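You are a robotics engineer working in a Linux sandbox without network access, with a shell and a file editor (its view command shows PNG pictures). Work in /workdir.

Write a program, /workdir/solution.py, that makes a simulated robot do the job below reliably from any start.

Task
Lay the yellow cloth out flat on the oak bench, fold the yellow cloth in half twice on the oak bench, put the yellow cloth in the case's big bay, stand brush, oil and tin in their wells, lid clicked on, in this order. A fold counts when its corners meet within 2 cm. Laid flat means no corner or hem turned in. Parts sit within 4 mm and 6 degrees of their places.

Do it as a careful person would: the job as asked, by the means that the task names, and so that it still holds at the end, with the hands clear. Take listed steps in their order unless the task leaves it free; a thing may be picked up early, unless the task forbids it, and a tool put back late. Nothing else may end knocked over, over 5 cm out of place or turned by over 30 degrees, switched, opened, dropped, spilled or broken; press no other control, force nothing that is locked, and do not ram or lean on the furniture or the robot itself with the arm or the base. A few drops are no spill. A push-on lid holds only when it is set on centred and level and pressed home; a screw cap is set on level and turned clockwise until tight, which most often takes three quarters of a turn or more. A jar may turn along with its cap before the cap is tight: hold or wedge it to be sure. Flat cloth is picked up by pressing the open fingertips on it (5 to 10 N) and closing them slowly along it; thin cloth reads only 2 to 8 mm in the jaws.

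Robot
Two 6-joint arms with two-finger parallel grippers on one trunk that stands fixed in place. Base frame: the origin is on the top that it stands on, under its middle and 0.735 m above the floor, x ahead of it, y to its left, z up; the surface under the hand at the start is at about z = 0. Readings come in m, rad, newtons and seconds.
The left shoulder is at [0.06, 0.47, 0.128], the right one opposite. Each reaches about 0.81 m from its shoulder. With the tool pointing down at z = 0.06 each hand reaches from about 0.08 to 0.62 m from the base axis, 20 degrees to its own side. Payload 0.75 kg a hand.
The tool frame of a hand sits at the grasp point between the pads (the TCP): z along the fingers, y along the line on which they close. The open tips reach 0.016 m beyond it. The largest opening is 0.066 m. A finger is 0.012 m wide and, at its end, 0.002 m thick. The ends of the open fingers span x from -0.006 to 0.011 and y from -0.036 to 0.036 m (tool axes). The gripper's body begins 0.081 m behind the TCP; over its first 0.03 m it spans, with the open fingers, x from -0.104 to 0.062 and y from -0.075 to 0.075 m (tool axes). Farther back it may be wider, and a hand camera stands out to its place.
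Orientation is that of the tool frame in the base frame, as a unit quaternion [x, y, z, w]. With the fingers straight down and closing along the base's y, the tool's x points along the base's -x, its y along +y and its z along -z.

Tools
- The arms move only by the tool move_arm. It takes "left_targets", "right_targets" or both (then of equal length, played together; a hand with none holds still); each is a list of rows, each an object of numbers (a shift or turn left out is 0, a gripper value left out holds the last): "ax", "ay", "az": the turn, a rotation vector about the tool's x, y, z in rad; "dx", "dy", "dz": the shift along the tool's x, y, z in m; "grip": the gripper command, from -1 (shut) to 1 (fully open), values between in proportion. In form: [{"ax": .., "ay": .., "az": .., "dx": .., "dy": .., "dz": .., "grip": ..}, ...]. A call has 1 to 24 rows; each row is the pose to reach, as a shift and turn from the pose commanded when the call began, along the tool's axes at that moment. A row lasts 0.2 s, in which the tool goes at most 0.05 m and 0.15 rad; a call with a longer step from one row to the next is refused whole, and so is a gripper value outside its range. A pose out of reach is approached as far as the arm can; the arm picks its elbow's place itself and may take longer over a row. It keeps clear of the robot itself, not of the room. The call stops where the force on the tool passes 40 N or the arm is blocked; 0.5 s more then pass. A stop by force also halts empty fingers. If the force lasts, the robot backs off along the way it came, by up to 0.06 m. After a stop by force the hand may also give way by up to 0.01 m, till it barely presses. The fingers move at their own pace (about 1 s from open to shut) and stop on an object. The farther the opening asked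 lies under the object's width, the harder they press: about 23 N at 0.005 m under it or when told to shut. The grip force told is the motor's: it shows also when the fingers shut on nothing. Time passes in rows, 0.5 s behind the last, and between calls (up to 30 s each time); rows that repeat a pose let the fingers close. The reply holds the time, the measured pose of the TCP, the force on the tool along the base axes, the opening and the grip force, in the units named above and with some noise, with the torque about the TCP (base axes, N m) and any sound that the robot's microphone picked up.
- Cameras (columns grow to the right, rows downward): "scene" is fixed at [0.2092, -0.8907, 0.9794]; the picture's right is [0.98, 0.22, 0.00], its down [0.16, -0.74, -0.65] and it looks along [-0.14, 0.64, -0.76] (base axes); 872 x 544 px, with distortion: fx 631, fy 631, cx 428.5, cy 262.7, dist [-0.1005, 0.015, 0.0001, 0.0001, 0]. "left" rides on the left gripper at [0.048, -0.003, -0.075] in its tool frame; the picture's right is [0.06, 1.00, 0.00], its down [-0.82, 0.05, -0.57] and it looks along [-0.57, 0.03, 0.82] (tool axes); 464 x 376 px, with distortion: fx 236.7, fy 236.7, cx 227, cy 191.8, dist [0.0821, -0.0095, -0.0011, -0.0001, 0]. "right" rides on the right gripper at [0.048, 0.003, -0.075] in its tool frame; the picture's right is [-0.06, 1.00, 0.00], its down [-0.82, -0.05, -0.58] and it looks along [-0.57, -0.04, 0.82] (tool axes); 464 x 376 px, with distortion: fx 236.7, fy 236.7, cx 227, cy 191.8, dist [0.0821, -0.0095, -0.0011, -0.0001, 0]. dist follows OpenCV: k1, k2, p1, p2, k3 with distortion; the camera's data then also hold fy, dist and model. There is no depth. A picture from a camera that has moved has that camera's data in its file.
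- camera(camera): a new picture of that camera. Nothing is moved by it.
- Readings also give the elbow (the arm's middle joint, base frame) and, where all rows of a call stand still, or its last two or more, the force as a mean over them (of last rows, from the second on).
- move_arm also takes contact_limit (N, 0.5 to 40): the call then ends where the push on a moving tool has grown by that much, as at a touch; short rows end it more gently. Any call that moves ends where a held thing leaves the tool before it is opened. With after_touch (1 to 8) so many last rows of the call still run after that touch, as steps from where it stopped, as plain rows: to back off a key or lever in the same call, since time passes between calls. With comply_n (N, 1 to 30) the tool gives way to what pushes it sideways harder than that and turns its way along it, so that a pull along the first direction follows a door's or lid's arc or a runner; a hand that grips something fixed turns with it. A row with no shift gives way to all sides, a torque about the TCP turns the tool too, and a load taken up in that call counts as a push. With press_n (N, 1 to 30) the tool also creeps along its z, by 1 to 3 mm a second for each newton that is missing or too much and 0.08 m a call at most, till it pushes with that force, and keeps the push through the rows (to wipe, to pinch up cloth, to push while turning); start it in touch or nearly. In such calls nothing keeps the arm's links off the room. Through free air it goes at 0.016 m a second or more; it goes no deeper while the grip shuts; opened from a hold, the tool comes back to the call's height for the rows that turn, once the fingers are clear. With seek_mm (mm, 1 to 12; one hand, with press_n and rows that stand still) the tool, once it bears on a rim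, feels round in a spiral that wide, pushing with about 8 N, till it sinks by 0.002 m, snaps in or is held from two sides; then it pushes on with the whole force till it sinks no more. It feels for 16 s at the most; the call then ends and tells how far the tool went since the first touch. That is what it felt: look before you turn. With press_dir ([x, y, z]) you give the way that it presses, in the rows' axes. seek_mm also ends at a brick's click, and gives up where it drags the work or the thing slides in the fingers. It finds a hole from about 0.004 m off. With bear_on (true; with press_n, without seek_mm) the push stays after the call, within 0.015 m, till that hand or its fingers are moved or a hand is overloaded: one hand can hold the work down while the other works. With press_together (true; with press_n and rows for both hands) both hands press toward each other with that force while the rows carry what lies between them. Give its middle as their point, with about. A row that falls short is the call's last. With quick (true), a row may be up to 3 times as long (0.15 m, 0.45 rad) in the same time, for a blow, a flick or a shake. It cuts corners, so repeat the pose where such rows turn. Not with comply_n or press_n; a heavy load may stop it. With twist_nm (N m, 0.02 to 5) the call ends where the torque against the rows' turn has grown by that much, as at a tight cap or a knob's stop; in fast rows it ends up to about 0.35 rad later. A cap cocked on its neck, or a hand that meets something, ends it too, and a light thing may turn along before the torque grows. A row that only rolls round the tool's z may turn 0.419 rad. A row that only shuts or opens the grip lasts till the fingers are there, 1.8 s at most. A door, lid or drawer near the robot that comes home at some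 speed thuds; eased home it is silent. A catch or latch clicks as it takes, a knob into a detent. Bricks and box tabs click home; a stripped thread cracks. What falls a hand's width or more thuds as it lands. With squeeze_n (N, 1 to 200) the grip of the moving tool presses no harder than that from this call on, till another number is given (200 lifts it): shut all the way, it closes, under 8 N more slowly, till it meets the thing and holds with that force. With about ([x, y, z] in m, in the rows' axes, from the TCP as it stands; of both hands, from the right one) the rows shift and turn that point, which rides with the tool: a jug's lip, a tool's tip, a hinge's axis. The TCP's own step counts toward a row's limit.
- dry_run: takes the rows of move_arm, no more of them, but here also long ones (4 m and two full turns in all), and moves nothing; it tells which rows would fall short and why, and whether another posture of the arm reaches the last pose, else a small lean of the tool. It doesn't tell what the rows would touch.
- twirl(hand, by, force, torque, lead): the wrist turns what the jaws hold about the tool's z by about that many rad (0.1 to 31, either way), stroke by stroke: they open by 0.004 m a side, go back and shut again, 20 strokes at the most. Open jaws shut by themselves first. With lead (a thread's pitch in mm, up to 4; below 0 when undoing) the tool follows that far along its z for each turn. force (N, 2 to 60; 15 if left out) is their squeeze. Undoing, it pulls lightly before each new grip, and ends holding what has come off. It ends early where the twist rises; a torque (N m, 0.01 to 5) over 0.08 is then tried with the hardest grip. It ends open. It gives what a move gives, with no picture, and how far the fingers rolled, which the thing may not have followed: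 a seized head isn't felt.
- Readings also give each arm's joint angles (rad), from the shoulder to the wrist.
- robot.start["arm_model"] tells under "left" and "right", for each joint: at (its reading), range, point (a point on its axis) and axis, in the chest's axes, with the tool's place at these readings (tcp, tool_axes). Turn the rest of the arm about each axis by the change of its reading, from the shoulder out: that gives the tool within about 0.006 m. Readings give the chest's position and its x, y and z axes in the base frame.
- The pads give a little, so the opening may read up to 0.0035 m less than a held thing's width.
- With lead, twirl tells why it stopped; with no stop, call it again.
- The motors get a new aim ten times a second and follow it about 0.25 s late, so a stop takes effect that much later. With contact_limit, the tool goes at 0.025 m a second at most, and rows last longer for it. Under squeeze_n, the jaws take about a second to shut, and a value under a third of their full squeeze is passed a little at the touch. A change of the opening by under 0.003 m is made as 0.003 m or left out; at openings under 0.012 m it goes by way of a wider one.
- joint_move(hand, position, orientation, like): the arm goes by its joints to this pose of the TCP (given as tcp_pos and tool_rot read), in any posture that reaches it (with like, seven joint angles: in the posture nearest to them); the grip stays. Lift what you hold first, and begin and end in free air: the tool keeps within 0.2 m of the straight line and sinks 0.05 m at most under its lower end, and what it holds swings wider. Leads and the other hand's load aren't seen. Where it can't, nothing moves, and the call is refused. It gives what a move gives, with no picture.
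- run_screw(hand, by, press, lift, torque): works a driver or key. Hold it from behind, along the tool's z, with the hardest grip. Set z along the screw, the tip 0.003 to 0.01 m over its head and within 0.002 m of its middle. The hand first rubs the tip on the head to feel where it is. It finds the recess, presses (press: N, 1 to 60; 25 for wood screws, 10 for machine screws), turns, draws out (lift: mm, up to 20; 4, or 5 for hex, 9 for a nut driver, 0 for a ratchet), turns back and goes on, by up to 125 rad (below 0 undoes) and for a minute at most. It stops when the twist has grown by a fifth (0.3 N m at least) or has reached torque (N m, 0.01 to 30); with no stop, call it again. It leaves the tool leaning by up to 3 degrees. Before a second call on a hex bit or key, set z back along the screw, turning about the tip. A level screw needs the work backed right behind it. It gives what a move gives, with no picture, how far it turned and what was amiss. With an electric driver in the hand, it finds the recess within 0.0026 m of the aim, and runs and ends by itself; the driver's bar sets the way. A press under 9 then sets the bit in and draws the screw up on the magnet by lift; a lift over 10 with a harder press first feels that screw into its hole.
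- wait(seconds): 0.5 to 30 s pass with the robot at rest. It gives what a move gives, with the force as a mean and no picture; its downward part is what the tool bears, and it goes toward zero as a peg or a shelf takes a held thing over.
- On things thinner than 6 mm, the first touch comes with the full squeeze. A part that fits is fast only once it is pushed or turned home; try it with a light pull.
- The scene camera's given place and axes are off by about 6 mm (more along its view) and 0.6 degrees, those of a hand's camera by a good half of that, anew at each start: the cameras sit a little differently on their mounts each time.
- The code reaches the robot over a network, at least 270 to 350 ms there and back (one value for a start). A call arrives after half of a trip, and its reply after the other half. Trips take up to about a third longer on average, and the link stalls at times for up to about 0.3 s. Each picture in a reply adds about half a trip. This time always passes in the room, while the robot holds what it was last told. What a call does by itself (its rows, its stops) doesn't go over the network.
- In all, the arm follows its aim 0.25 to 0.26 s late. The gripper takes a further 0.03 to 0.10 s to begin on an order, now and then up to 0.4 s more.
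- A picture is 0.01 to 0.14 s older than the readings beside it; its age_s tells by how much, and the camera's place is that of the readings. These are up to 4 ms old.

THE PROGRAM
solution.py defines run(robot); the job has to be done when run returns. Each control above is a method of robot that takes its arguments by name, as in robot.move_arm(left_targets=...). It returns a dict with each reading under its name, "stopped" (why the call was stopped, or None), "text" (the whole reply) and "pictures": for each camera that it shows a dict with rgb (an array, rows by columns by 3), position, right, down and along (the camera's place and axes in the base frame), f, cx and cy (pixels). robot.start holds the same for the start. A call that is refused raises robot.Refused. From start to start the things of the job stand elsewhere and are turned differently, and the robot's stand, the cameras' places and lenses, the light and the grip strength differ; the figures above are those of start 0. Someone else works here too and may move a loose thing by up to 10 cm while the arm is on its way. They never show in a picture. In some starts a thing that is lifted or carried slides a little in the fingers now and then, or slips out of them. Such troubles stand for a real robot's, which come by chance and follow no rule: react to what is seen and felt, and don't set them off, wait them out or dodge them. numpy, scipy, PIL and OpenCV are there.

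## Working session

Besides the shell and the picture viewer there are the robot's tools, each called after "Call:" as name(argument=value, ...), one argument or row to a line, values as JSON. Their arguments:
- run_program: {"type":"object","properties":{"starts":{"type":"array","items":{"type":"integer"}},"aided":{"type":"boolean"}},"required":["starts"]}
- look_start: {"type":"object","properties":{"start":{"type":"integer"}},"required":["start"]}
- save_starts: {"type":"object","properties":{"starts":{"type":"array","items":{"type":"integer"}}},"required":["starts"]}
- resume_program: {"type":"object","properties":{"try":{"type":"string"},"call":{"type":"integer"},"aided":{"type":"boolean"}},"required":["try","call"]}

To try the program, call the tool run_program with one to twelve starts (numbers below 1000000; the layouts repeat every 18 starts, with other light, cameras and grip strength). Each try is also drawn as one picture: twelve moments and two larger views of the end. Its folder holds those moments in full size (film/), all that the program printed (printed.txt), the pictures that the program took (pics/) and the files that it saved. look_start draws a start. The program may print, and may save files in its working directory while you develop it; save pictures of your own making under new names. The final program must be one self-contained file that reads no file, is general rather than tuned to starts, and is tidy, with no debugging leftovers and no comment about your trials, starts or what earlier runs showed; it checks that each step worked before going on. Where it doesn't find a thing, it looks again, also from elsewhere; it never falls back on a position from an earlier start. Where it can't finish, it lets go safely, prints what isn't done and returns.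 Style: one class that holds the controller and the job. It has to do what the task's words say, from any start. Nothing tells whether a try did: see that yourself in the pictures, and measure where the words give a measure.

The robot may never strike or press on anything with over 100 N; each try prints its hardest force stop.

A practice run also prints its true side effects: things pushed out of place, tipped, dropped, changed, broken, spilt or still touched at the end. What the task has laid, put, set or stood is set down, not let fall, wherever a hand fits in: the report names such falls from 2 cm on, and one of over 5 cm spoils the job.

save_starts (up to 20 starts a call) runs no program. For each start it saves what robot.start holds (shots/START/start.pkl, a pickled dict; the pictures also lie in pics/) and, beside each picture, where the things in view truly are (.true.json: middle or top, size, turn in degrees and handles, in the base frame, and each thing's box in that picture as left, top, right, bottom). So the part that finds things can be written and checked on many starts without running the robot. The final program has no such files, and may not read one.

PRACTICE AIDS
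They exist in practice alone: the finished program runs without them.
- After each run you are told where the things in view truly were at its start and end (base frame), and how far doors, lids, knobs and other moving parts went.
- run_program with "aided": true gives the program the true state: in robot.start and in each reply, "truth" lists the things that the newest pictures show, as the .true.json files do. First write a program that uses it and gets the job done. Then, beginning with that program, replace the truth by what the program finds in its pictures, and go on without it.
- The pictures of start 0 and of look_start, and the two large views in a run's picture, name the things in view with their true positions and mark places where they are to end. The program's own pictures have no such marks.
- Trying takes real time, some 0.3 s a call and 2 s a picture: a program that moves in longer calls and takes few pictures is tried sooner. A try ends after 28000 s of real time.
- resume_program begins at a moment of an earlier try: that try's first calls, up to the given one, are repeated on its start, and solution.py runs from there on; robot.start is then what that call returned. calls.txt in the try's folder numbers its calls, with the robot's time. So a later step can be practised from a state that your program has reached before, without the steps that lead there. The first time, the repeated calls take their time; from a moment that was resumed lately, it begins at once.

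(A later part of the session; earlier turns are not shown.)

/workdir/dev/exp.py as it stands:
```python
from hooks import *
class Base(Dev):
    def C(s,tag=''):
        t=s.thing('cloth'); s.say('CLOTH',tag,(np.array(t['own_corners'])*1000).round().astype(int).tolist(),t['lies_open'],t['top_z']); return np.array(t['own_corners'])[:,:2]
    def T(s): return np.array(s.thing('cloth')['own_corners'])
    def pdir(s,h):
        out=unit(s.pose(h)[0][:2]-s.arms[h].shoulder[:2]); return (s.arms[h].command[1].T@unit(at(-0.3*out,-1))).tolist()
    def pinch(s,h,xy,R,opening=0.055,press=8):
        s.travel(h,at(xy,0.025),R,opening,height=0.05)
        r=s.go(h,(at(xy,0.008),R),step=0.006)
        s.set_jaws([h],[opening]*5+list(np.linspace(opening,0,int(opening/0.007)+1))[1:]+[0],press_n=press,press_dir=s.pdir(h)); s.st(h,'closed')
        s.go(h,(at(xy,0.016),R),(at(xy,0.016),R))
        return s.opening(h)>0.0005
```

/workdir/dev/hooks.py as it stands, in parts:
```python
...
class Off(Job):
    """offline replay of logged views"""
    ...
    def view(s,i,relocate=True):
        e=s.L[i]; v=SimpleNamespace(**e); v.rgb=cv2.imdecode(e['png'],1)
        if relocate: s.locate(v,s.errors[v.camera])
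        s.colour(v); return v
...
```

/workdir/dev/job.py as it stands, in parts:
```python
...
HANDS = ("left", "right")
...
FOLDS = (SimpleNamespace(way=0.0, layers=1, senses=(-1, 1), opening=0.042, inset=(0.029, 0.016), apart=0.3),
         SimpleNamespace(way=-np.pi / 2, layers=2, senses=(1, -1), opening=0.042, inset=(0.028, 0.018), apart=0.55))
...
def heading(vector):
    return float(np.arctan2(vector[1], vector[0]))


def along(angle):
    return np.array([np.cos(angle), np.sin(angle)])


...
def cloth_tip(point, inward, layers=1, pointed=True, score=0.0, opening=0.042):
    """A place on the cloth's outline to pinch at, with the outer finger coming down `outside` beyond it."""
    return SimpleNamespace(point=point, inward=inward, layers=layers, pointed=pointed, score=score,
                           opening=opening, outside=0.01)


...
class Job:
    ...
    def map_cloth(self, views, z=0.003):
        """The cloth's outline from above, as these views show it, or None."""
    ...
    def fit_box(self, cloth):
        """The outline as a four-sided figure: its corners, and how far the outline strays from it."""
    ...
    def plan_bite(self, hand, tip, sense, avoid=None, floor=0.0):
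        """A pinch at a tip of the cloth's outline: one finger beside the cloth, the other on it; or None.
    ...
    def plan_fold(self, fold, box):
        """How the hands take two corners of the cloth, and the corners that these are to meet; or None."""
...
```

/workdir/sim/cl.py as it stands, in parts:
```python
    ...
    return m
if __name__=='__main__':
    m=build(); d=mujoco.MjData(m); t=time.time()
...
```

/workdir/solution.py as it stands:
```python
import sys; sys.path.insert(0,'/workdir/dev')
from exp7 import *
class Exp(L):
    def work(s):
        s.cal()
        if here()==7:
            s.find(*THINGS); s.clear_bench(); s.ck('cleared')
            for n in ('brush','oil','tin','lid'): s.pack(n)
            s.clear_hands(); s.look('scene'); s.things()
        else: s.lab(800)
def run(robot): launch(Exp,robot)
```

```bash
cd /workdir/dev; cat parts/50_things_see.py parts/60_things_do.py
```

```text
    # ------------------------------------------------------------------ seeing the things

    @staticmethod
    def tone(view, name):
        """How much each pixel of a view has one of the things' tones."""
        light, redness, yellowness = view.light, view.redness, view.yellowness
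        if name == "wax":
            return ramp(light, 0.8, 1.15) * ramp(yellowness, 0.5, 0.32) * ramp(yellowness - redness, 0.04, 0.14)
        if name == "blue":
            return ramp(redness + yellowness, -0.15, -0.6) * ramp(light, 0.15, 0.3)
        if name == "grey":
            return ramp(redness + yellowness, 0.0, -0.25) * ramp(light, 0.9, 0.6)
        if name == "amber":
            return ramp(redness, 0.02, 0.2) * ramp(yellowness, 0.15, 0.5)
        if name == "yellow":
            return ramp(yellowness, 0.0, 0.4) * ramp(light, 0.15, 0.4)
        shade = np.log(light + 0.05) * (1 if name in ("bright", "wood") else -1)
        if name in ("bright", "dark"):
            return 0.8 * shade
        return np.where((yellowness < 0.33) & (redness + yellowness > -0.6), 1.5 * shade, -2.0)

    def rate(self, view, rims, feet, band):
        """How well these rims, standing at each of these places, match a view, up to 1.

        Each rim has to have its tone `band` inside it, and not outside it.
        """
        toward = np.arctan2(*(view.pos - feet)[:, 1::-1].T)
        ratings, showing = [], []
        for z, radius, first, last, tone in rims:
            if tone not in view.tones:
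                view.tones[tone] = self.tone(view, tone)
            angles = toward[:, None, None] + np.outer([1, -1], np.linspace(first, last, 7))
            outward = np.stack([np.cos(angles), np.sin(angles), 0 * angles], -1)
            inner, outer = (project(view, feet[:, None, None] + z * UP + (radius + way * band) * outward) for way in (-1, 1))
            seen = in_picture(view, outer) & (sample(view.fingers, outer) + sample(view.fingers, inner) == 0)
            contrast = np.minimum(sample(view.tones[tone], inner) - sample(view.tones[tone], outer), 1.0)
            ratings.append((contrast * seen).sum(-1) / np.maximum(seen.sum(-1), 1))
            showing.append(seen.mean(-1))
        ratings, showing = np.hstack(ratings), np.hstack(showing)
        mean = (ratings * showing).sum(1) / np.maximum(showing.sum(1), 0.1)
        return (mean + np.where(showing > 0.4, ratings, mean[:, None]).min(1)) / 2 * ramp(showing.mean(1), 0.35, 0.65)

    def match(self, view, rims, feet, least):
        """The place, to a fraction of a millimetre, by the best of `feet` for these rims; None if that rates under `least`."""
        feet = feet[in_picture(view, project(view, feet)) & (norm(feet - view.pos) < 0.56)]
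        ratings = self.rate(view, rims, feet, 0.0025) - least if len(feet) else np.array([-1.0])
        self.note("match", rims[0][4], self.rate(view, rims, feet[[ratings.argmax()]], 0.0025).round(2) if len(feet) else None, feet[ratings.argmax()] if len(feet) else None)
        if ratings.max() < 0:
            return None
        feet = around(feet[ratings.argmax()], 0.004, 0.0004)
        ratings = self.rate(view, rims, feet, np.clip(0.006 * norm(feet[0] - view.pos), 0.0007, 0.002))
        return feet[(ratings > ratings.max() - 0.04) & (norm(feet - feet[ratings.argmax()]) < 0.002)].mean(0)

    def ground(self, points):
        """Height of what a thing would stand on at these points."""
        local = (points - at(self.case, 0.0)) @ about_z(self.case[2])
        return np.where((np.abs(local[..., :2]) < CASE_HALF).all(-1), CASE_BLOCK, 0.0)

    def sight(self, view, name, near, reach, least=0.45):
        """Where a view shows a thing standing within `reach` of `near`, or None."""
        feet = around(near, reach, 0.003)
        feet[:, 2] = self.ground(feet)
        free = (np.abs(feet[:, :2] - BENCH_MIDDLE) < BENCH_HALF).all(1) & (norm(feet[:, :2]) > MAST_RADIUS)
        for known in set(self.feet) - {name}:
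            if (known, name) != ("tin", "lid") or known not in self.packed:
                free &= norm((feet - self.feet[known])[:, :2]) > THINGS[known].radius + 0.008
        foot = self.match(view, THINGS[name].rims, feet[free], least)
        if foot is None and name in self.feet:
            foot = self.match(view, THINGS[name].rims, feet[free & (norm((feet - self.feet[name])[:, :2]) < 0.02)], 0.3)
        return foot

    def look_beside(self, hand, spot, yaw):
        """A close view that slants down on a spot, from as near to this yaw as the hand can take it; or None."""
        for shift, back in product((0.0, 0.4, -0.4, 0.8, -0.8, 1.3, -1.3, 1.9, -1.9, 2.5, -2.5), (0.03, 0.08)):
            tip = at(spot[:2] - back * along(yaw + shift), 0.075 + back)
            pose = (tip, hand_viewing(tip, at(spot, 0.0), yaw + shift))
            if self.slack(hand, *pose) > 0.05 and room_gap(*pose) > 0.01:
                self.make_room(other(hand), pose)
                self.travel(hand, *pose, OPEN, height=0.11)
                return self.look(hand)
        return None

    def confirm(self, name, foot):
        """Look closely, from two sides if need be, where a thing seems to be; notes its place if it is there."""
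        hand = "left" if foot[1] > -0.03 else "right"
        for shift in (0.0, 1.1 if hand == "left" else -1.1):
            view = self.look_beside(hand, foot, heading(foot[:2] - SHOULDERS[hand]) + shift)
            seen = view and self.sight(view, name, foot, 0.12 if name in self.feet else 0.04)
            if seen is not None:
                self.feet[name] = seen
                return True
        self.feet.pop(name, None)
        return False

    def find(self, *names):
        """Look for things where they were last, then all over the bench, until each is found."""
        missing = [name for name in names if name not in self.feet or not self.confirm(name, self.feet[name])]
        for (hand, side), (x, y, yaw) in product(zip(HANDS, (1, -1)), LOOKOUTS):
            if not missing:
                return
            tip, yaw = np.array([x, side * y, 0.27]), side * yaw
            self.park(other(hand))
            if self.aim(hand, tip, at(tip[:2] + 0.15 * along(yaw), 0.0), yaw):
                view = self.look(hand)
                for name in missing[:]:
                    foot = self.sight(view, name, at(tip[:2] + 0.15 * along(yaw), 0.0), 0.35, 0.5 if name == "brush" else 0.33)
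                    if foot is not None and self.confirm(name, foot):
                        missing.remove(name)
        if missing:
            raise Unfinished(f"the {missing[0]} was not found standing on the bench")

    def move_case(self, case):
        """Note a new pose of the case, and so of the things that stand in it."""
        for name in set(self.feet) & set(self.packed):
            self.feet[name] = self.from_case((self.feet[name] - at(self.case, 0.0)) @ about_z(self.case[2]), case)
        self.case = case

    def follow_case(self, view, spot, reaches=(24, 12, 6, 3, 2)):
        """Fit the case's pose to its edges round a spot of it; says whether the view bears that out."""
        start = self.case
        for reach in reaches:
            sighting = self.sight_case(view, reach)
            near = 1 / (1 + (norm(sighting.points[:, :2] - spot[:2]) / 0.12) ** 2)
            fit = least_squares(lambda case: np.r_[near * self.misfit(sighting, case, None), (case - start) * [50, 50, 10]],
                                self.case, loss="cauchy", f_scale=max(0.5, reach / 6), x_scale=0.01, max_nfev=12)
            self.case = fit.x
        good = np.abs(self.misfit(sighting, self.case, None)) < 1.2
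        self.case = start
        self.note("case", ((fit.x - start) * 1000).round(1), good.sum(), len(good), near[good].sum().round())
        if good.sum() < max(30, 0.5 * len(good)):
            return False
        self.move_case(fit.x)
        return True

    def find_case(self):
        """Look at the case from above, and search for it anew if it is not where it was."""
        for tries_left in (2, 1, 0):
            view = self.look_down("right", self.from_case([0.03, 0.0, 0.0])[:2], 0.25)
            if view and self.follow_case(view, np.zeros(2)):
                return view
            self.park("right")
            case = self.spot_case(self.look("scene"))
            if case is None or not tries_left:
                raise Unfinished("the case was not found again")
            self.move_case(case)

    # ------------------------------------------------------------------ handling the things

    def plan_grasp(self, hand, name, goal, yaws=None):
        """How a hand takes a thing and how it is turned at the goal for its foot, the thing staying upright; or None."""
        thing = THINGS[name]
        opening = min(OPEN, thing.width + 0.024)
        plans = []
        for tilt in (0.0, 0.15, -0.15, 0.3, -0.3, 0.45, -0.45):
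            ends = []
            for foot, jaws, allowed in ((self.feet[name], opening, None), (goal, thing.width + 0.009, yaws)):
                waist = heading(foot[:2] - SHOULDERS[hand])
                rated = [(-1.0, 0.0)]
                for yaw in waist + np.arange(-2.4, 2.41, 0.2) if allowed is None else waist + wrap(allowed - waist):
                    poses = [(foot + z * UP, hand_down(yaw, tilt * along(yaw))) for z in (thing.hold, 0.105)]
                    if all(self.slack(hand, *pose) > 0.07 and room_gap(*pose) > 0.01 for pose in poses):
                        gap = self.things_gap(*poses[0], jaws, name)
                        rated.append((min(gap, 0.012) - 0.001 * abs(yaw - waist) - 0.003 * self.chance.random() * self.retry, yaw))
                ends.append(max(rated))
            rating = min(ends)[0] - 0.02 * abs(tilt) - 0.005 * self.chance.random() * self.retry
            if min(ends)[0] > -0.004:
                first, last = (hand_down(yaw, tilt * along(yaw)) for _, yaw in ends)
                plans.append(SimpleNamespace(hand=hand, name=name, rating=rating, yaw=ends[0][1], tilt=tilt,
                                             first=first, last=last, opening=opening))
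                if rating > 0.008 - 0.02 * abs(tilt):
                    break
        return max(plans, key=lambda plan: plan.rating, default=None)

    def holds(self, plan):
        return abs(self.opening(plan.hand) - THINGS[plan.name].width + 0.0015) < 0.006

    def grasp(self, plan):
        """Look at a thing, come down on it and close the jaws; says whether they hold it."""
        hand, name = plan.hand, plan.name
        view = self.look_beside(hand, self.feet[name], plan.yaw)
        foot = view and self.sight(view, name, self.feet[name], 0.12)
        if foot is None or norm(foot - self.feet[name]) > 0.015:
            self.feet[name] = self.feet[name] if foot is None else foot
            self.find(name)
            return False
        self.feet[name] = foot
        thing = THINGS[name]
        stopped = (self.travel(hand, foot + 0.105 * UP, plan.first, plan.opening, height=0.105)
                   or self.go(hand, (foot + (thing.height + 0.01) * UP, plan.first), step=0.02))
        if not stopped:
            self.settle(hand)
            stopped = self.go(hand, (foot + max(thing.hold, 0.012) * UP, plan.first), step=0.005, contact_limit=20)
        if not stopped and thing.hold < 0.012:
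            self.descend(hand, 0.02, trimmed=0.007)
            foot = at(foot, min(self.pose(hand)[0][2], foot[2] + 0.007))
            self.go(hand, (foot + thing.hold * UP, plan.first))
        if not stopped and norm(self.pose(hand)[0] - foot - thing.hold * UP) < 0.007:
            self.settle(hand, within=0.0015, tries=1)
            self.st(hand, 'at grasp')
            self.set_jaws([hand], [0.0] * 3, squeeze_n=20)
            tip, rotation = self.pose(hand)
            plan.held = rotation.T @ (foot - tip) * [1, 0, 1]
            self.tt(plan, 'closed')
            if self.holds(plan):
                del self.feet[name]
                return True
        self.release(plan, self.feet[name])
        return False

    def held_foot(self, plan):
        tip, rotation = self.pose(plan.hand)
        return tip + rotation @ plan.held

    def bring(self, plan, foot, **options):
        """Move the held thing's foot straight to a point."""
        return self.go(plan.hand, (foot - plan.last @ plan.held, plan.last), **options)

    def carry(self, plan, foot):
        """Take the held thing to where its foot is at `foot`, as low as the way allows; says whether it is still held."""
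        hand, thing = plan.hand, THINGS[plan.name]
        start, end = self.pose(hand), (foot - plan.last @ plan.held, plan.last)
        first, last = (np.array([norm(way), heading(way)]) for way in (start[0][:2] - SHOULDERS[hand], end[0][:2] - SHOULDERS[hand]))
        count = 2 + int(max(norm(end[0] - start[0]) / 0.02, norm(turn_of(start[1].T @ end[1])) / 0.12))
        rotations = [start[1]] + [rotation for _, rotation in self.between(hand, start, end, count)]
        self.make_room(other(hand), end)
        there, ways = self.pose(other(hand)), []
        for bulge in (0.0, 0.05, -0.05, 0.1, -0.1):
            points, lifts, cost = [], [], 0.02 * abs(bulge)
            for share, rotation in zip(np.linspace(0, 1, count + 1), rotations):
                radius, angle = first + share * (last - first) + [bulge * np.sin(np.pi * share), 0.0]
                tip = at(SHOULDERS[hand] + radius * along(angle), -(rotation @ plan.held)[2])
                base = edge_ring(tip + rotation @ plan.held, thing.radius + 0.004, 10)[0]
                lowest = 0.012 + 1.5 * self.ground(base).max()
                lifts.append(next((lift for lift in (lowest, 0.045, 0.095) if self.clearance(base + lift * UP) > 0.006
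                                   and self.things_gap(tip + lift * UP, rotation, thing.width) > 0.006), 0.095))
                pose = (tip + lifts[-1] * UP, rotation)
                cost += lifts[-1] / count + (min(self.slack(hand, *pose) - 0.03, room_gap(*pose), hands_gap(pose, there)) < 0.008)
                points.append(tip)
            lifts = -minimum_filter1d(-np.array(lifts), 3)
            ways.append((cost, [(tip + lift * UP, rotation) for tip, lift, rotation in zip(points, lifts, rotations)]))
        self.note("carry", [round(c, 3) for c, _ in ways])
        stopped = self.go(hand, *min(ways, key=lambda way: way[0])[1], end, step=0.025)
        self.tt(plan, 'carried')
        if not stopped and self.holds(plan):
            return True
        self.abandon(plan)
        return False

    def release(self, plan, foot):
        """Open the jaws a little and draw the hand up off the thing."""
        thing = THINGS[plan.name]
        self.set_jaws([plan.hand], [min(OPEN, max(thing.width + 0.01, self.opening(plan.hand)))] * 2, squeeze_n=200)
        tip, rotation = self.pose(plan.hand)
        self.go(plan.hand, *[(at(tip, max(tip[2], z)), rotation) for z in (foot[2] + thing.height + 0.01, 0.11)], step=0.015)
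        self.feet[plan.name] = foot

    def abandon(self, plan):
        """Set down what the jaws still hold, right where they are, and look where the thing is."""
        foot = self.held_foot(plan)
        foot[2] = self.ground(foot)
        if self.holds(plan):
            rotation = self.pose(plan.hand)[1]
            self.go(plan.hand, (foot + 0.01 * UP - rotation @ plan.held, rotation), step=0.005, contact_limit=15)
            self.descend(plan.hand, 0.035)
        self.release(plan, foot)
        self.find(plan.name)

    def shift(self, name, spots):
        """Stand a thing on the first of these spots of the bench that is free and that a hand can take it to."""
        others = [foot for known, foot in self.feet.items() if known != name]
        spots = [at(spot, 0.0) for spot in spots]
        spots.sort(key=lambda spot: -min([0.09] + [norm(spot - foot) for foot in others]))
        plans = ((spot, self.plan_grasp(hand, name, spot)) for spot in spots[:6] for hand in HANDS)
        spot, plan = next(((spot, plan) for spot, plan in plans if plan), (None, None))
        if plan is None:
            raise Unfinished(f"the {name} stands where no hand can take it")
        self.note("shift", name, plan.hand, self.feet[name], spot, round(plan.yaw, 2), plan.tilt, round(plan.rating, 4))
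        if self.grasp(plan) and self.carry(plan, spot + 0.012 * UP):
            self.descend(plan.hand, 0.022)
            self.tt(plan, 'down')
            self.release(plan, at(self.held_foot(plan), 0.0))
            self.tt(plan, 'released')

    def clear_bench(self):
        """Move the things that stand in the cloth's way to the left end of the bench."""
        for tries_left in range(11, -1, -1):
            hindering = [name for name, thing in THINGS.items()
                         if -0.3 < self.feet[name][1] < 0.31 + 0.6 * thing.height and name not in self.packed]
            if not hindering:
                break
            if not tries_left:
                raise Unfinished("the things could not be cleared out of the cloth's way")
            if self.heap is None:
                self.park(*HANDS)
                cloth = self.map_cloth([self.look("scene")], 0.01)
                self.heap = cloth and cv2.distanceTransform(1 - cloth.mask, cv2.DIST_L2, 3) * 0.001
            name = max(hindering, key=lambda name: self.feet[name][1] + THINGS[name].height)
            self.retry = tries_left < 7
            self.shift(name, sorted(STORE_SPOTS, key=lambda spot: norm(spot - self.feet[name][:2]) - 0.7 * spot[1]))
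        self.heap, self.retry = None, False

    def place_of(self, name):
        """Where a thing's foot belongs."""
        if name == "lid":
            return self.feet["tin"] + LID_SEAT * UP
        return self.from_case([*WELLS[name][:2], CASE_FLOOR])

    def plan_seat(self, name):
        """The grasp by which the right hand puts a thing in its place; the wide ones go in cornerwise between the walls."""
        turns = np.pi / 4 + np.arange(4) * np.pi / 2 if name in ("tin", "lid") else np.arange(0.0, 2 * np.pi, 0.2)
        return self.plan_grasp("right", name, self.place_of(name), self.case[2] + turns)

    def line_up(self, plan):
        """Where the held thing has to go down, or None.

        It is held a little beyond that place, so that one picture shows its base and, behind it, the rim that it is to meet.
        """
        name = plan.name
        place = self.place_of(name)
        rim = ((THINGS["tin"].height - LID_SEAT, THINGS["tin"].rims[0][1], 0.05, 1.1, "wax") if name == "lid"
               else (CASE_BLOCK - CASE_FLOOR, WELLS[name][2], 0.05, 1.1, "dark"))
        self.bring(plan, at(place - 0.013 * plan.last[:, 0], 0.042), step=0.01)
        view = self.look(plan.hand)
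        foot = self.match(view, THINGS[name].base, around(self.held_foot(plan), 0.006, 0.001), 0.3)
        seen = self.match(view, [rim], around(place, 0.008, 0.001), 0.3)
        self.note("in hand", None if foot is None else ((foot - self.held_foot(plan)) * 1000).round(1), "place", None if seen is None else ((seen - place) * 1000).round(1))
        self.rel(plan, foot, seen)
        if foot is not None:
            tip, rotation = self.pose(plan.hand)
            plan.held = rotation.T @ (foot - tip)
        return seen if self.holds(plan) else None

    def insert(self, plan):
        """Set the held thing into its well, or the lid over the tin, feeling round if it bears on the rim."""
        rim = CASE_FLOOR + THINGS["tin"].height if plan.name == "lid" else CASE_BLOCK
        for offset in ((0, 0), (1, 0), (-1, 0), (0, 1), (0, -1), (2, 0), (-2, 0)):
            place = self.line_up(plan)
            if place is None:
                break
            self.bring(plan, at(place[:2] + plan.last[:2, :2] @ offset * 0.0015, rim + 0.011), step=0.006)
            self.settle(plan.hand, within=0.0006)
            self.descend(plan.hand, rim + 0.017 - place[2], step=0.0015, trimmed=0.013)
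            self.tt(plan, 'lowered')
            if self.holds(plan) and self.held_foot(plan)[2] < (rim + place[2]) / 2 + 0.001:
                return True
            self.bring(plan, at(self.held_foot(plan), rim + 0.012), step=0.008)
        return False

    def in_place(self, plan):
        """Look whether a thing that has been let go hides the red floor of its well, or the lid lies on the tin."""
        name = plan.name
        view = self.look(plan.hand)
        self.follow_case(view, WELLS.get(name, WELLS["tin"]))
        place = self.place_of(name)
        if name == "lid":
            foot = self.match(view, THINGS[name].rims, around(place + 0.002 * UP, 0.012, 0.002), 0.4)
            self.note("in place", name, None if foot is None else ((foot - place) * 1000).round(1))
            return foot is not None and norm((foot - place)[:2]) < 0.005
        well = project(view, edge_ring(at(place, CASE_BLOCK), 0.6 * WELLS[name][2], 24)[0])
        self.note("well red", sample(view.case_red, well).mean())
        return sample(view.case_red, well).mean() < 0.2

    def click_lid(self, plan):
        """Press the lid home with the shut fingertips, in the middle and then round it; says whether it has snapped on."""
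        hand, top = plan.hand, self.place_of("lid") + THINGS["lid"].height * UP
        rotation = self.upright(hand, top, heading(-plan.last[:, 0]))
        self.go(hand, *[(top + 0.06 * UP, rotation, 0.0)] * 3, step=0.015)
        for x, y, push in ((0, 0, 12), (0, 0, 22), (1, 0, 16), (-1, 0, 16), (0, 1, 16), (0, -1, 16)):
            self.go(hand, (top + [0.014 * x, 0.014 * y, 0.012], rotation), step=0.015)
            self.descend(hand, 0.024, step=0.0015, push=push, trimmed=0.006)
            self.tt(plan, 'pressed')
            self.go(hand, (at(self.pose(hand)[0], top[2] + 0.012), rotation), step=0.008)
            if "snap" in self.heard:
                break
        self.go(hand, (top + 0.08 * UP, rotation), step=0.015)
        return "snap" in self.heard

    def seat(self, plan):
        """Take a thing from the bench to its place in the case; says whether it is there."""
        name = plan.name
        self.park("left")
        self.note("seat", name, self.feet[name], round(plan.yaw, 2), plan.tilt, round(plan.rating, 4), round(heading(-plan.last[:, 0]), 2))
        if not self.grasp(plan):
            return False
        start = self.held_foot(plan)
        if not self.carry(plan, at(self.place_of(name) - 0.013 * plan.last[:, 0], 0.044)):
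            return False
        self.heard = ""
        if not self.insert(plan):
            if self.holds(plan):
                self.bring(plan, at(self.held_foot(plan), 0.044), step=0.01)
                plan.last = plan.first
                if not self.carry(plan, at(start, 0.012)):
                    return False
            self.abandon(plan)
            self.find_case()
            return False
        self.release(plan, self.place_of(name))
        self.tt(plan, 'released')
        self.packed.append(name)
        tip, rotation = self.pose(plan.hand)
        back = (tip + rotation[:, 0] * [0.025, 0.025, 0.0], rotation, OPEN)
        self.go(plan.hand, back if room_gap(*back[:2]) > 0.01 else (tip, rotation, OPEN), step=0.01)
        if (self.in_place(plan) or "snap" in self.heard) and (name != "lid" or self.click_lid(plan)):
            return True
        self.packed.remove(name)
        self.find(name)
        return False

    def pack(self, name):
        """Put a thing in its place in the case, by way of the bench's middle if only the left hand reaches it."""
        for attempt in range(8):
            self.retry = attempt > 2
            plan = self.plan_seat(name)
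            if plan is None or abs(plan.tilt) > 0.2 or self.feet[name][2] > 0.0:
                self.shift(name, RELAY_SPOTS)
            elif self.seat(plan):
                return
        raise Unfinished(f"the {name} could not be put in its place")
```

```bash
cd /workdir/dev; cat exp4.py | head -90; cat t11.py; grep -h -B1 "NO FOLD PLAN" ../runs/073_start*/log.txt | cut -c1-330 | head -40
```

```text
from exp import *
import re
def here(): return int(re.search(r'start(\d+)',os.getcwd()).group(1)) if 'start' in os.getcwd() else -1
FULL={'brush':'brush','oil':'bottle','tin':'wax tin','lid':'lid'}
mm=lambda a:np.round(np.asarray(a)*1e3).astype(int).tolist()
class M(Dev):
    C=Base.C; T=Base.T
    def __init__(s,*a):
        Dev.__init__(s,*a); s.maps=[]; s.i0=0
    def gaps(s,tag):
        T=s.T(); s.C(tag); s.say('GAPS',tag,[(i,j,int(norm(T[i]-T[j])*1e3)) for i,j in combinations(range(4),2) if norm(T[i]-T[j])<0.12])
    def roll_log(s,hands,tag):
        for h in hands:
            t,r=s.pose(h); s.say('ROLL',tag,h,(t*1e3).round(1),'rise %.0f'%(r[2,1]*1e3),'Fz',s.reading[h+'_force'][2],'T %.2f'%(np.array(s.reading[h+'_wrist_torque'])@r[:,0]),s.opening(h))
        s.C(tag)
    def survey_cloth(s,*a,**k):
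        s.i0=len(s.views); return Dev.survey_cloth(s,*a,**k)
    def state_log(s,cl,b,seen,made):
        s.gaps('survey'); s.say('STATE seen',seen,'made',made,'area',round(cl.area,4),'open',s.thing('cloth')['lies_open'],b and (mm(b.sides),mm(b.bulge),mm(b.blunt),b.points.round(1).tolist()))
        s.maps.append(dict(views=range(s.i0,len(s.views)),tips=None,truth=s.T(),tag=f'{seen}')); s.made=made; s.ck('survey')
    def tr(s,name):
        t=s.thing(FULL[name])
        if t: s.__dict__.setdefault('last',{})[name]=t
        return s.last[name]
    def tt(s,name,hand,goal=None):
        t=s.tr(name); f=at(t['centre'],t['foot_top_z'][0]); tip,R=s.pose(hand)
        s.say('   TRUE',name,(f*1e3).round(),'tilt',t['tilt'],'model-true',((tip+R@s.held-f)*1e3).round(1),'' if goal is None else ('true-goal',((f-goal)*1e3).round(1)))
    def true_feet(s):
        for n in THINGS:
            try: t=s.tr(n); s.feet[n]=at(t['centre'],0)
            except Exception: s.say('no truth',n)
class N(M):
    def old(s,run,n):
        o=Off(run); m=[m for m in o.maps if o.L[m['views'][-1]]['n']==n][0]
        cl=s.map_cloth([o.view(i) for i in m['views']],0.003+LAYER*(s.made or 0)); return cl,s.fit_box(cl)
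    def slow_pinch(s,hand,bite,force=8,stages=(0.0,.3,.55,.8,1.0)):
        s.travel(hand, at(bite.spot, 0.0) - 0.06 * bite.rotation[:, 2], bite.rotation, OPEN, height=0.09)
        s.aim_bite(bite, s.sight_tip(hand,bite), bite.layers)
        spot, rotation, opening = bite.spot, bite.rotation, bite.opening
        s.go(hand, *[(at(spot, z), rotation, opening) for z in (0.035, 0.006 + LAYER * bite.layers)], step=0.008)
        last=0
        for st in stages:
            position, axes = s.arms[hand].command
            shares=np.zeros(4) if st==0 else np.linspace(last,st,4)[1:]
            s.send({hand: [(position + (share-last) * at(bite.grip - spot, 0.0), axes, (1 - share) * opening) for share in shares]}, press_n=force, press_dir=s.press_way(hand),bear_on=True)
            last=st; s.st(hand,f'stage {st}'); s.C(); s.pic(hand,f'{st}')
        for z in (0.025,0.06,0.12):
            s.go(hand,(at(bite.grip+0.3*(z-.025)*along(bite.inward),z),rotation),step=0.02); s.C(f'z{z}'); s.pic(hand,f'z{z}')
    def edge_trial(s,hand,point,inward,sense,opening=0.06,outside=0.008,roll=0.06,force=8,pics=True,lift=0.09):
        tip=cloth_tip(np.array(point),inward,2,False,opening); tip.outside=outside
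        b=s.plan_bite(hand,tip,sense); s.make_room(other(hand),(at(b.spot,.05),b.rotation))
        s.travel(hand, at(b.spot, 0.06), b.rotation, OPEN, height=0.09)
        s.aim_bite(b, s.sight_tip(hand,b), 2)
        R=hand_down(b.yaw,b.tilt*along(b.yaw)+roll*along(inward)); s.C('before')
        s.go(hand, *[(at(b.spot, z), R, opening) for z in (0.035, 0.008)], step=0.008)
        position, axes = s.arms[hand].command
        shares = np.r_[np.zeros(4), np.linspace(0, 1, int(opening / 0.007) + 1), np.ones(3)]
        s.send({hand: [(position + share * at(b.grip - b.spot, 0.0), axes, (1 - share) * opening) for share in shares]}, press_n=force, press_dir=s.press_way(hand))
        s.st(hand,f'closed tilt {b.tilt} grip {mm(b.grip)}'); s.C('closed'); pics and s.pic(hand,'closed')
        g=s.pose(hand)[0][:2]
        s.go(hand,(at(g,0.025),R),(at(g+0.025*along(inward),lift),R),step=0.015); s.C('up'); s.pic(hand,'up')
        s.go(hand,(at(g,0.025),R),(at(g,0.01),R),step=0.015)
        s.go(hand,(at(g-0.012*along(inward),0.01),R,0.024),(at(g-0.02*along(inward),0.02),R,0.024),(at(g-0.04*along(inward),0.035),R,0.024),(at(g-0.04*along(inward),0.06),R,OPEN),step=0.006); s.C('released')
        pics and s.pic(hand,'rel')
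    def watch(s,target,tip=(.37,.0,.07),hand='left'):
        tip=np.array(tip); best=max(((min(s.slack(hand,tip,R),.3)-.1*abs(d),R) for d in (0,.3,-.3,.6,-.6) for R in [hand_viewing(tip,np.array(target),heading(np.array(target)-tip)+np.pi+d)]),key=lambda e:e[0])
        best2=max(((min(s.slack(hand,tip,R),.3)-.1*abs(d),R) for d in (0,.3,-.3,.6,-.6) for R in [hand_viewing(tip,np.array(target),heading(np.array(target)-tip)+d)]),key=lambda e:e[0])
        R=best2[1] if best2[0]>0.03 else best[1]
        s.travel(hand,tip,R,OPEN,height=.1)
    def roll_pinch(s,hand,b,h,cap=0.015,force=8,stages=((0,.0),(0,.3),(.3,.6),(.6,1.)),eye='left'):
        s.travel(hand, at(b.spot, 0.06), b.rotation, OPEN, height=0.09)
        s.aim_bite(b, s.sight_tip(hand,b), b.layers); w=b.opening
        def P(share):
            roll=h/np.clip((1-share)*w,cap,w-b.outside-.006)
            return at(b.spot+share*(b.grip-b.spot),0), hand_down(b.yaw,b.tilt*along(b.yaw)+roll*along(b.inward))
        s.go(hand, *[(at(b.spot, z), P(0)[1], w) for z in (0.035, 0.011)], step=0.008)
        for a,e in stages:
            position, axes = s.arms[hand].command; t0,R0=P(a)
            shares=np.r_[np.zeros(4*(a==0)),np.linspace(a,e,int((e-a)*w/.006)+2)[1:],np.ones(4*(e==1))]
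            rows=[(position+(t-R@TIP)-(t0-R0@TIP),R@R0.T@axes,(1-k)*w) for k in shares for t,R in [P(k)]]
            s.send({hand:rows},press_n=force,press_dir=s.press_way(hand),**({'bear_on':True} if e<1 else {}))
            s.st(hand,f'stage {e}'); eye and s.pic(eye,f'{e}'); s.pic(hand,f'{e}')
        s.go(hand,(at(b.grip,0.02),b.rotation),(at(b.grip+0.01*along(b.inward),0.055),b.rotation),step=0.012); s.st(hand,'up'); s.C('up'); eye and s.pic(eye,'up'); s.pic(hand,'up')
import sys; sys.path.insert(0,'/workdir/dev'); sys.path.insert(0,'/workdir')
from fake import *
import solution
os.chdir('/workdir/tmp')
E=solution.Exp
E.calibrate_on=lambda s,h,L:[s.aim(h,*x) for x in L]
E.cal=E.calibrate
E.ck=lambda s,t='':0
E.find=lambda s,*n:s.feet.update({k:np.array([.3+.05*i,.45,0]) for i,k in enumerate(n)})
E.pack=lambda s,n:0
E.follow_case=lambda s,*a:True
E.sight_tip=lambda s,h,b:b.point
FAR=[[.495,.19],[.185,.19],[.185,-.122],[.495,-.122]]; NEAR=[[.44,.19],[.13,.19],[.13,-.122],[.44,-.122]]
steps=iter([(None,None,0),(None,FAR,3),(None,NEAR,2),(None,FAR,3),(None,FAR,0),(None,FAR,0),(None,NEAR,1),(None,NEAR,2),(0,FAR,-1),(1,[[.33,.2],[.175,.2],[.175,-.11],[.33,-.11]],-1),(2,[[.33,.045],[.175,.045],[.175,-.11],[.33,-.11]],-1)]+[(2,NEAR,-1)]*9)
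cur=[None]; real=E.survey_cloth
def sv(s,*a):
    cur[0]=next(steps); cl=real(s,*a); s.reading['clock']=s.robot.r['clock']=100
    if cur[0][1] is not None:
        cl.outline=resample(np.array(cur[0][1])); cl.area=.097; cl.middle=cl.outline.mean(0)
    return cl
E.survey_cloth=sv
def fb(s,cl):
    c=cur[0][1]
    if c is None: return None
    c=np.array(c); return SimpleNamespace(corners=c,tips=c,sides=np.ones(4),bulge=0.,blunt=(np.arange(4)==cur[0][2])*.024,points=np.zeros(4))
E.fit_box=fb
E.count_folds=lambda s,c,b:cur[0][0]
E.left_behind=lambda s,h,b:False
E.corner_ahead=lambda s,*a:None
solution.run(Fake(int(sys.argv[1]) if len(sys.argv)>1 else 7))
[123 t=268 rt=700] CHECKPOINT survey 123
[123 t=268 rt=701] NO FOLD PLAN
--
[124 t=282 rt=758] CHECKPOINT survey 124
[124 t=282 rt=758] NO FOLD PLAN
--
[335 t=770 rt=1998] CHECKPOINT survey 335
[335 t=770 rt=1998] NO FOLD PLAN
--
[195 t=430 rt=1233] CHECKPOINT survey 195
[195 t=430 rt=1233] NO FOLD PLAN
--
[163 t=362 rt=1051] CHECKPOINT survey 163
[163 t=362 rt=1052] NO FOLD PLAN
```

```bash
cd /workdir/dev; cat crop.py fold1.py l.sh; sed -n 289,330p parts/10_motion.py | head -5; sed -n 1,80p parts/10_motion.py | sed -n 22,75p
```

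```text
from hooks import *
from mont import mont
# crop.py RUN start:call,... cols w : rectified top view from the survey that ended at that call, contrast raised
ims=[]
for k in sys.argv[2].split(','):
    k,n=k.split(':'); o=Off(f'{sys.argv[1]}_start{k}')
    m=[m for m in o.maps if len(m['views']) and o.L[m['views'][-1]]['n']==int(n)][0]; T=m['truth']; c=T[:,:2].mean(0) if 0 else np.array(o.thing('cloth',m['views'][-1])['centre'][:2])
    r=float(sys.argv[5]) if len(sys.argv)>5 else .19
    G=grid((c[0]-r,c[0]+r),(c[1]-r,c[1]+r),r/250,.005)[::-1,::-1]; best=None
    for i in m['views']:
        v=o.view(i)
        if v.camera=='scene' and len(m['views'])>1: continue
        u=project(v,G).astype(np.float32); ok=in_picture(v,u)&(sample(v.robot,u)<.5); im=cv2.remap(v.rgb[...,::-1].copy(),u[...,0],u[...,1],cv2.INTER_CUBIC)
        y=(sample(v.yellowness-v.redness,u)>.34)&ok
        if best is None or y.sum()>best[0]: best=(y.sum(),im,y)
    _,im,y=best; g=im.astype(np.float32).sum(2); g0=np.median(g[y]); hi=np.clip(150+(g/g0-1)*700,0,255).astype(np.uint8)
    im=np.where(y[...,None],hi[...,None],im).copy()
    for j,p in enumerate(T): q=((c+r-p[:2])/(r/250))[::-1].astype(int); cv2.circle(im,tuple(map(int,q)),3,(0,0,255),1); cv2.putText(im,f'{j}',(int(q[0])+4,int(q[1])-4),0,.45,(0,0,255))
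    ims.append((im,f'{k}@{n}'))
cv2.imwrite('/workdir/tmp/a.png',mont(ims,int(sys.argv[3]),int(sys.argv[4])))
import sys,re,ast,glob,numpy as np
from foldlog import parse
P=lambda t:np.array(ast.literal_eval(re.search(r'\[\[.*\]\]',t).group(0)))
f=lambda a:str(np.round(a).astype(int).tolist()).replace(' ','')
for d in sorted(glob.glob(f'/workdir/runs/{sys.argv[1]}_start*')):
    L=list(parse(d.split('/')[-1]))
    for i,(n,t) in enumerate(L):
        if not t.startswith('CLOTH taken'): continue
        pre=[P(u) for m,u in L[:i] if u.startswith('CLOTH survey')][-1]; op=float([u for m,u in L[:i] if u.startswith('CLOTH survey')][-1].split()[-2])
        if (op>.8)!=(sys.argv[2]=='1'): continue
        j=next(k for k in range(i,len(L)) if L[k][1].startswith('CLOTH folded')); seg=L[i:j+1]
        g=lambda tag:[P(u) for m,u in seg if u.startswith('CLOTH '+tag)]
        down=g('down')[0]; car=[u for m,u in seg if u.startswith('CLOTH carry')]
        hl,hr=[np.array(x.split(),float)*1e3 for x in re.findall(r'\[([-\d. e]+)\]',car[-1])[:2]]
        print(d.split('start')[1],'@',n,'pre',f(pre))
        if op>.8:
            near=sorted(np.argsort(pre[:,0])[:2],key=lambda k:-pre[k,1]); far=sorted(np.argsort(pre[:,0])[2:],key=lambda k:-pre[k,1])
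            for nm,a,b,h in zip('LR',near,far,(hl,hr)):
                bs=[P(u)[b] for u in car]
                print('  ',nm,f'c{a}','tip-grip',f(down[a]-h),'grip-bot',f((h-down[b])[:2]),'top-bot: open',f(g('opened')[0][a]-g('opened')[0][b]),'rel',f(g('released')[0][a]-g('released')[0][b]),'end',f(g('folded')[0][a]-g('folded')[0][b]),'bot',f(bs[0]),f(bs[1]),f(bs[-1]),f(g('folded')[0][b]), [re.sub(r' +',' ',u)[-32:] for m,u in seg if u.startswith('corner '+('left' if nm=='L' else 'right'))])
#!/bin/bash
# l.sh RUN [pattern to drop]
grep -v "stops so far.[^,]*,[^,]*$\|  pic \|CHECKPOINT" /workdir/runs/$1/log.txt | grep -v "${2:-zzzz}" | sed -E 's/ t=[0-9]+ rt=[0-9]+//; s/, /,/g; s/ +/ /g' | cut -c1-170
        if gap < wanted:
            self.note("tight way", hand, round(gap, 3), start[0], end[0], np.min([[hands_gap(p, self.pose(other(hand))), room_gap(*p), self.things_gap(*p, OPEN), self.slack(hand, *p)] for p in way], axis=0), self.angles_for(hand, *start), self.angles_for(hand, *end))
        return self.go(hand, *[(*point, opening) for point in way], **options)

    def settle(self, *hands, within=0.001, tries=3):
        self.floor = dict.fromkeys(HANDS, 0.0)

    # ------------------------------------------------------------------ kinematics

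    def describe_arm(self, hand):
        """Link sizes, joint ranges, camera mount and command state of one arm."""
        model = self.robot.start["arm_model"][hand]
        points = np.array(model["point"])
        sense = np.sign(model["axis"][0][2])
        upper = points[3] - points[1]
        crank = np.arcsin(upper[:2] @ along(sense * model["at"][0]) / norm(upper)) - model["at"][1]
        zero = np.array([0, crank, -crank, 0, 0, 0])
        position, rotation = self.read_tool(hand)
        picture = self.robot.start["pictures"][hand]
        camera_axes = np.column_stack([picture["right"], picture["down"], picture["along"]])
        return SimpleNamespace(
            shoulder=points[1] + self.robot.start["chest position"],
            links=(norm(upper), norm(points[5] - points[3]), norm(model["tcp"] - points[5])),
            signs=np.array([sense, 1, 1, sense, 1, sense]),
            zero=zero,
            limits=np.array(model["range"])[[0, 1, 3, 4, 5, 6]] + zero[:, None],
            mount=(rotation.T @ (picture["position"] - position), turn(turn_of(rotation.T @ camera_axes))),
            command=(position, rotation),
            drift=np.zeros(6),
            goal=None,
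        )

    def read_tool(self, hand):
        rotation = Rotation.from_quat(self.reading[f"{hand}_tool_rot"]).as_matrix()
        return np.array(self.reading[f"{hand}_tcp_pos"]), rotation

    def forward(self, hand, angles):
        """TCP pose at these joint angles."""
        arm = self.arms[hand]
        waist = about_z(angles[0])
        upper, fore = waist @ about_y(angles[1]), waist @ about_y(angles[1] + angles[2])
        tool = fore @ about_z(angles[3]) @ about_y(angles[4]) @ about_z(angles[5])
        return arm.shoulder + np.column_stack([upper[:, 2], fore[:, 2], tool[:, 2]]) @ arm.links, tool

    def inverse(self, hand, position, rotation):
        """Joint angles for a TCP pose, elbow up and wrist unflipped."""
        arm = self.arms[hand]
        upper, fore, tool = arm.links
        wrist = position - tool * rotation[:, 2] - arm.shoulder
        waist = heading(wrist)
        elbow = np.arccos(np.clip((wrist @ wrist - upper**2 - fore**2) / (2 * upper * fore), -1, 1))
        lift = np.arctan2(norm(wrist[:2]), wrist[2]) - np.arctan2(fore * np.sin(elbow), upper + fore * np.cos(elbow))
        rest = (about_z(waist) @ about_y(lift + elbow)).T @ rotation
        return np.array([waist, lift, elbow, np.arctan2(rest[1, 2], rest[0, 2]),
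                         np.arccos(np.clip(rest[2, 2], -1, 1)), np.arctan2(rest[2, 1], -rest[2, 0])])

    def true_tool(self, hand, angles, errors):
        position, rotation = self.forward(hand, angles + errors[:6])
        return position + errors[6:9], rotation
```

```bash
cd /workdir/dev; cat > t20.py <<'E'
from hooks import *
import re
mm=lambda a:np.round(np.asarray(a)*1e3).astype(int).tolist()
def get(run,n,z):
    o=Off(run); m=[m for m in o.maps if len(m['views']) and o.L[m['views'][-1]]['n']==n][0]
    cl=o.map_cloth([o.view(i) for i in m['views']],z); return o,cl,o.fit_box(cl),m
if __name__=='__main__':
  for k,n in ((1,123),(10,124),(10,335),(16,195),(6,163),(2,123),(11,187)):
    try: o,cl,b,m=get(f'073_start{k}',n,.005)
    except Exception as e: print(k,n,repr(e)); continue
    print(k,n,'corners',mm(b.corners),'sides',mm(b.sides),'case',o.case.round(3))
    fold=FOLDS[1]; way,left=along(fold.way),along(fold.way+np.pi/2)
    taken,goals=([np.argmax(b.corners@(end*way+side*left)) for side in (1,-1)] for end in (-1,1))
    forward=b.corners[goals].mean(0)-b.corners[taken].mean(0); print('  fwd',mm(forward),'tips',mm(b.tips[taken]))
    for h,kk,side,sense in zip(HANDS,taken,(1,-1),fold.senses):
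        print('  ',h,[ (lambda x:x and x.tilt)(o.plan_bite(h,cloth_tip(b.tips[kk],heading(forward)-side*(np.pi/4-sk),2),sense)) for sk in (0,.2,.4,.6)])
    print('  plan',bool(o.plan_fold(fold,b)))
E
python3 t20.py; for k in 1 10 16 6; do grep -n "NO FOLD" ../runs/073_start$k/log.txt; done
```

```text
1 123 corners [[176, -95], [316, -102], [342, 220], [200, 217]] sides [140, 323, 142, 312] case [ 0.237 -0.289 -0.003]
  fwd [-25, -317] tips [[337, 208], [203, 218]]
   left [0.0, 0.0, 0.0, 0.0]
   right [None, None, None, None]
  plan False
10 124 corners [[169, -100], [320, -112], [341, 206], [185, 217]] sides [152, 319, 156, 318] case [ 0.24  -0.288  0.004]
  fwd [-18, -317] tips [[339, 198], [186, 213]]
   left [0.0, 0.0, 0.0, 0.0]
   right [None, None, None, None]
  plan False
10 335 corners [[159, -107], [317, -117], [332, 197], [185, 210]] sides [158, 315, 148, 318] case [ 0.24  -0.288  0.004]
  fwd [-21, -316] tips [[326, 193], [191, 205]]
   left [0.0, 0.0, 0.0, 0.0]
   right [None, None, None, None]
  plan False
16 195 corners [[173, 208], [175, -108], [329, -105], [328, 211]] sides [316, 154, 316, 155] case [ 0.242 -0.289  0.001]
  fwd [2, -316] tips [[327, 209], [178, 207]]
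   left [0.0, 0.0, 0.0, 0.0]
   right [None, None, None, None]
  plan False
6 163 corners [[158, -111], [310, -126], [352, 200], [193, 206]] sides [154, 329, 159, 319] case [ 0.235 -0.288  0.004]
  fwd [-39, -321] tips [[341, 182], [196, 206]]
   left [0.0, 0.0, 0.0, 0.0]
   right [None, None, None, None]
  plan False
2 123 corners [[186, -124], [338, -129], [341, 192], [190, 192]] sides [153, 321, 152, 316] case [ 0.242 -0.294 -0.   ]
  fwd [-3, -319] tips [[326, 187], [192, 193]]
   left [0.0, 0.0, 0.0, 0.0]
   right [-0.6, None, None, None]
PLAN [(-0.8, 0.0, -2.37), (3.92, -0.6, -0.8)]
  plan True
11 187 corners [[174, 202], [178, -116], [333, -110], [326, 204]] sides [318, 154, 314, 153] case [ 0.236 -0.289  0.008]
  fwd [5, -316] tips [[323, 197], [176, 199]]
   left [0.0, 0.0, 0.0, 0.0]
   right [-0.6, None, None, None]
PLAN [(-0.77, 0.0, -2.34), (3.94, -0.6, -0.77)]
  plan True
102:[123 t=268 rt=701] NO FOLD PLAN
100:[124 t=282 rt=758] NO FOLD PLAN
259:[335 t=770 rt=1998] NO FOLD PLAN
146:[195 t=430 rt=1233] NO FOLD PLAN
121:[163 t=362 rt=1052] NO FOLD PLAN
```

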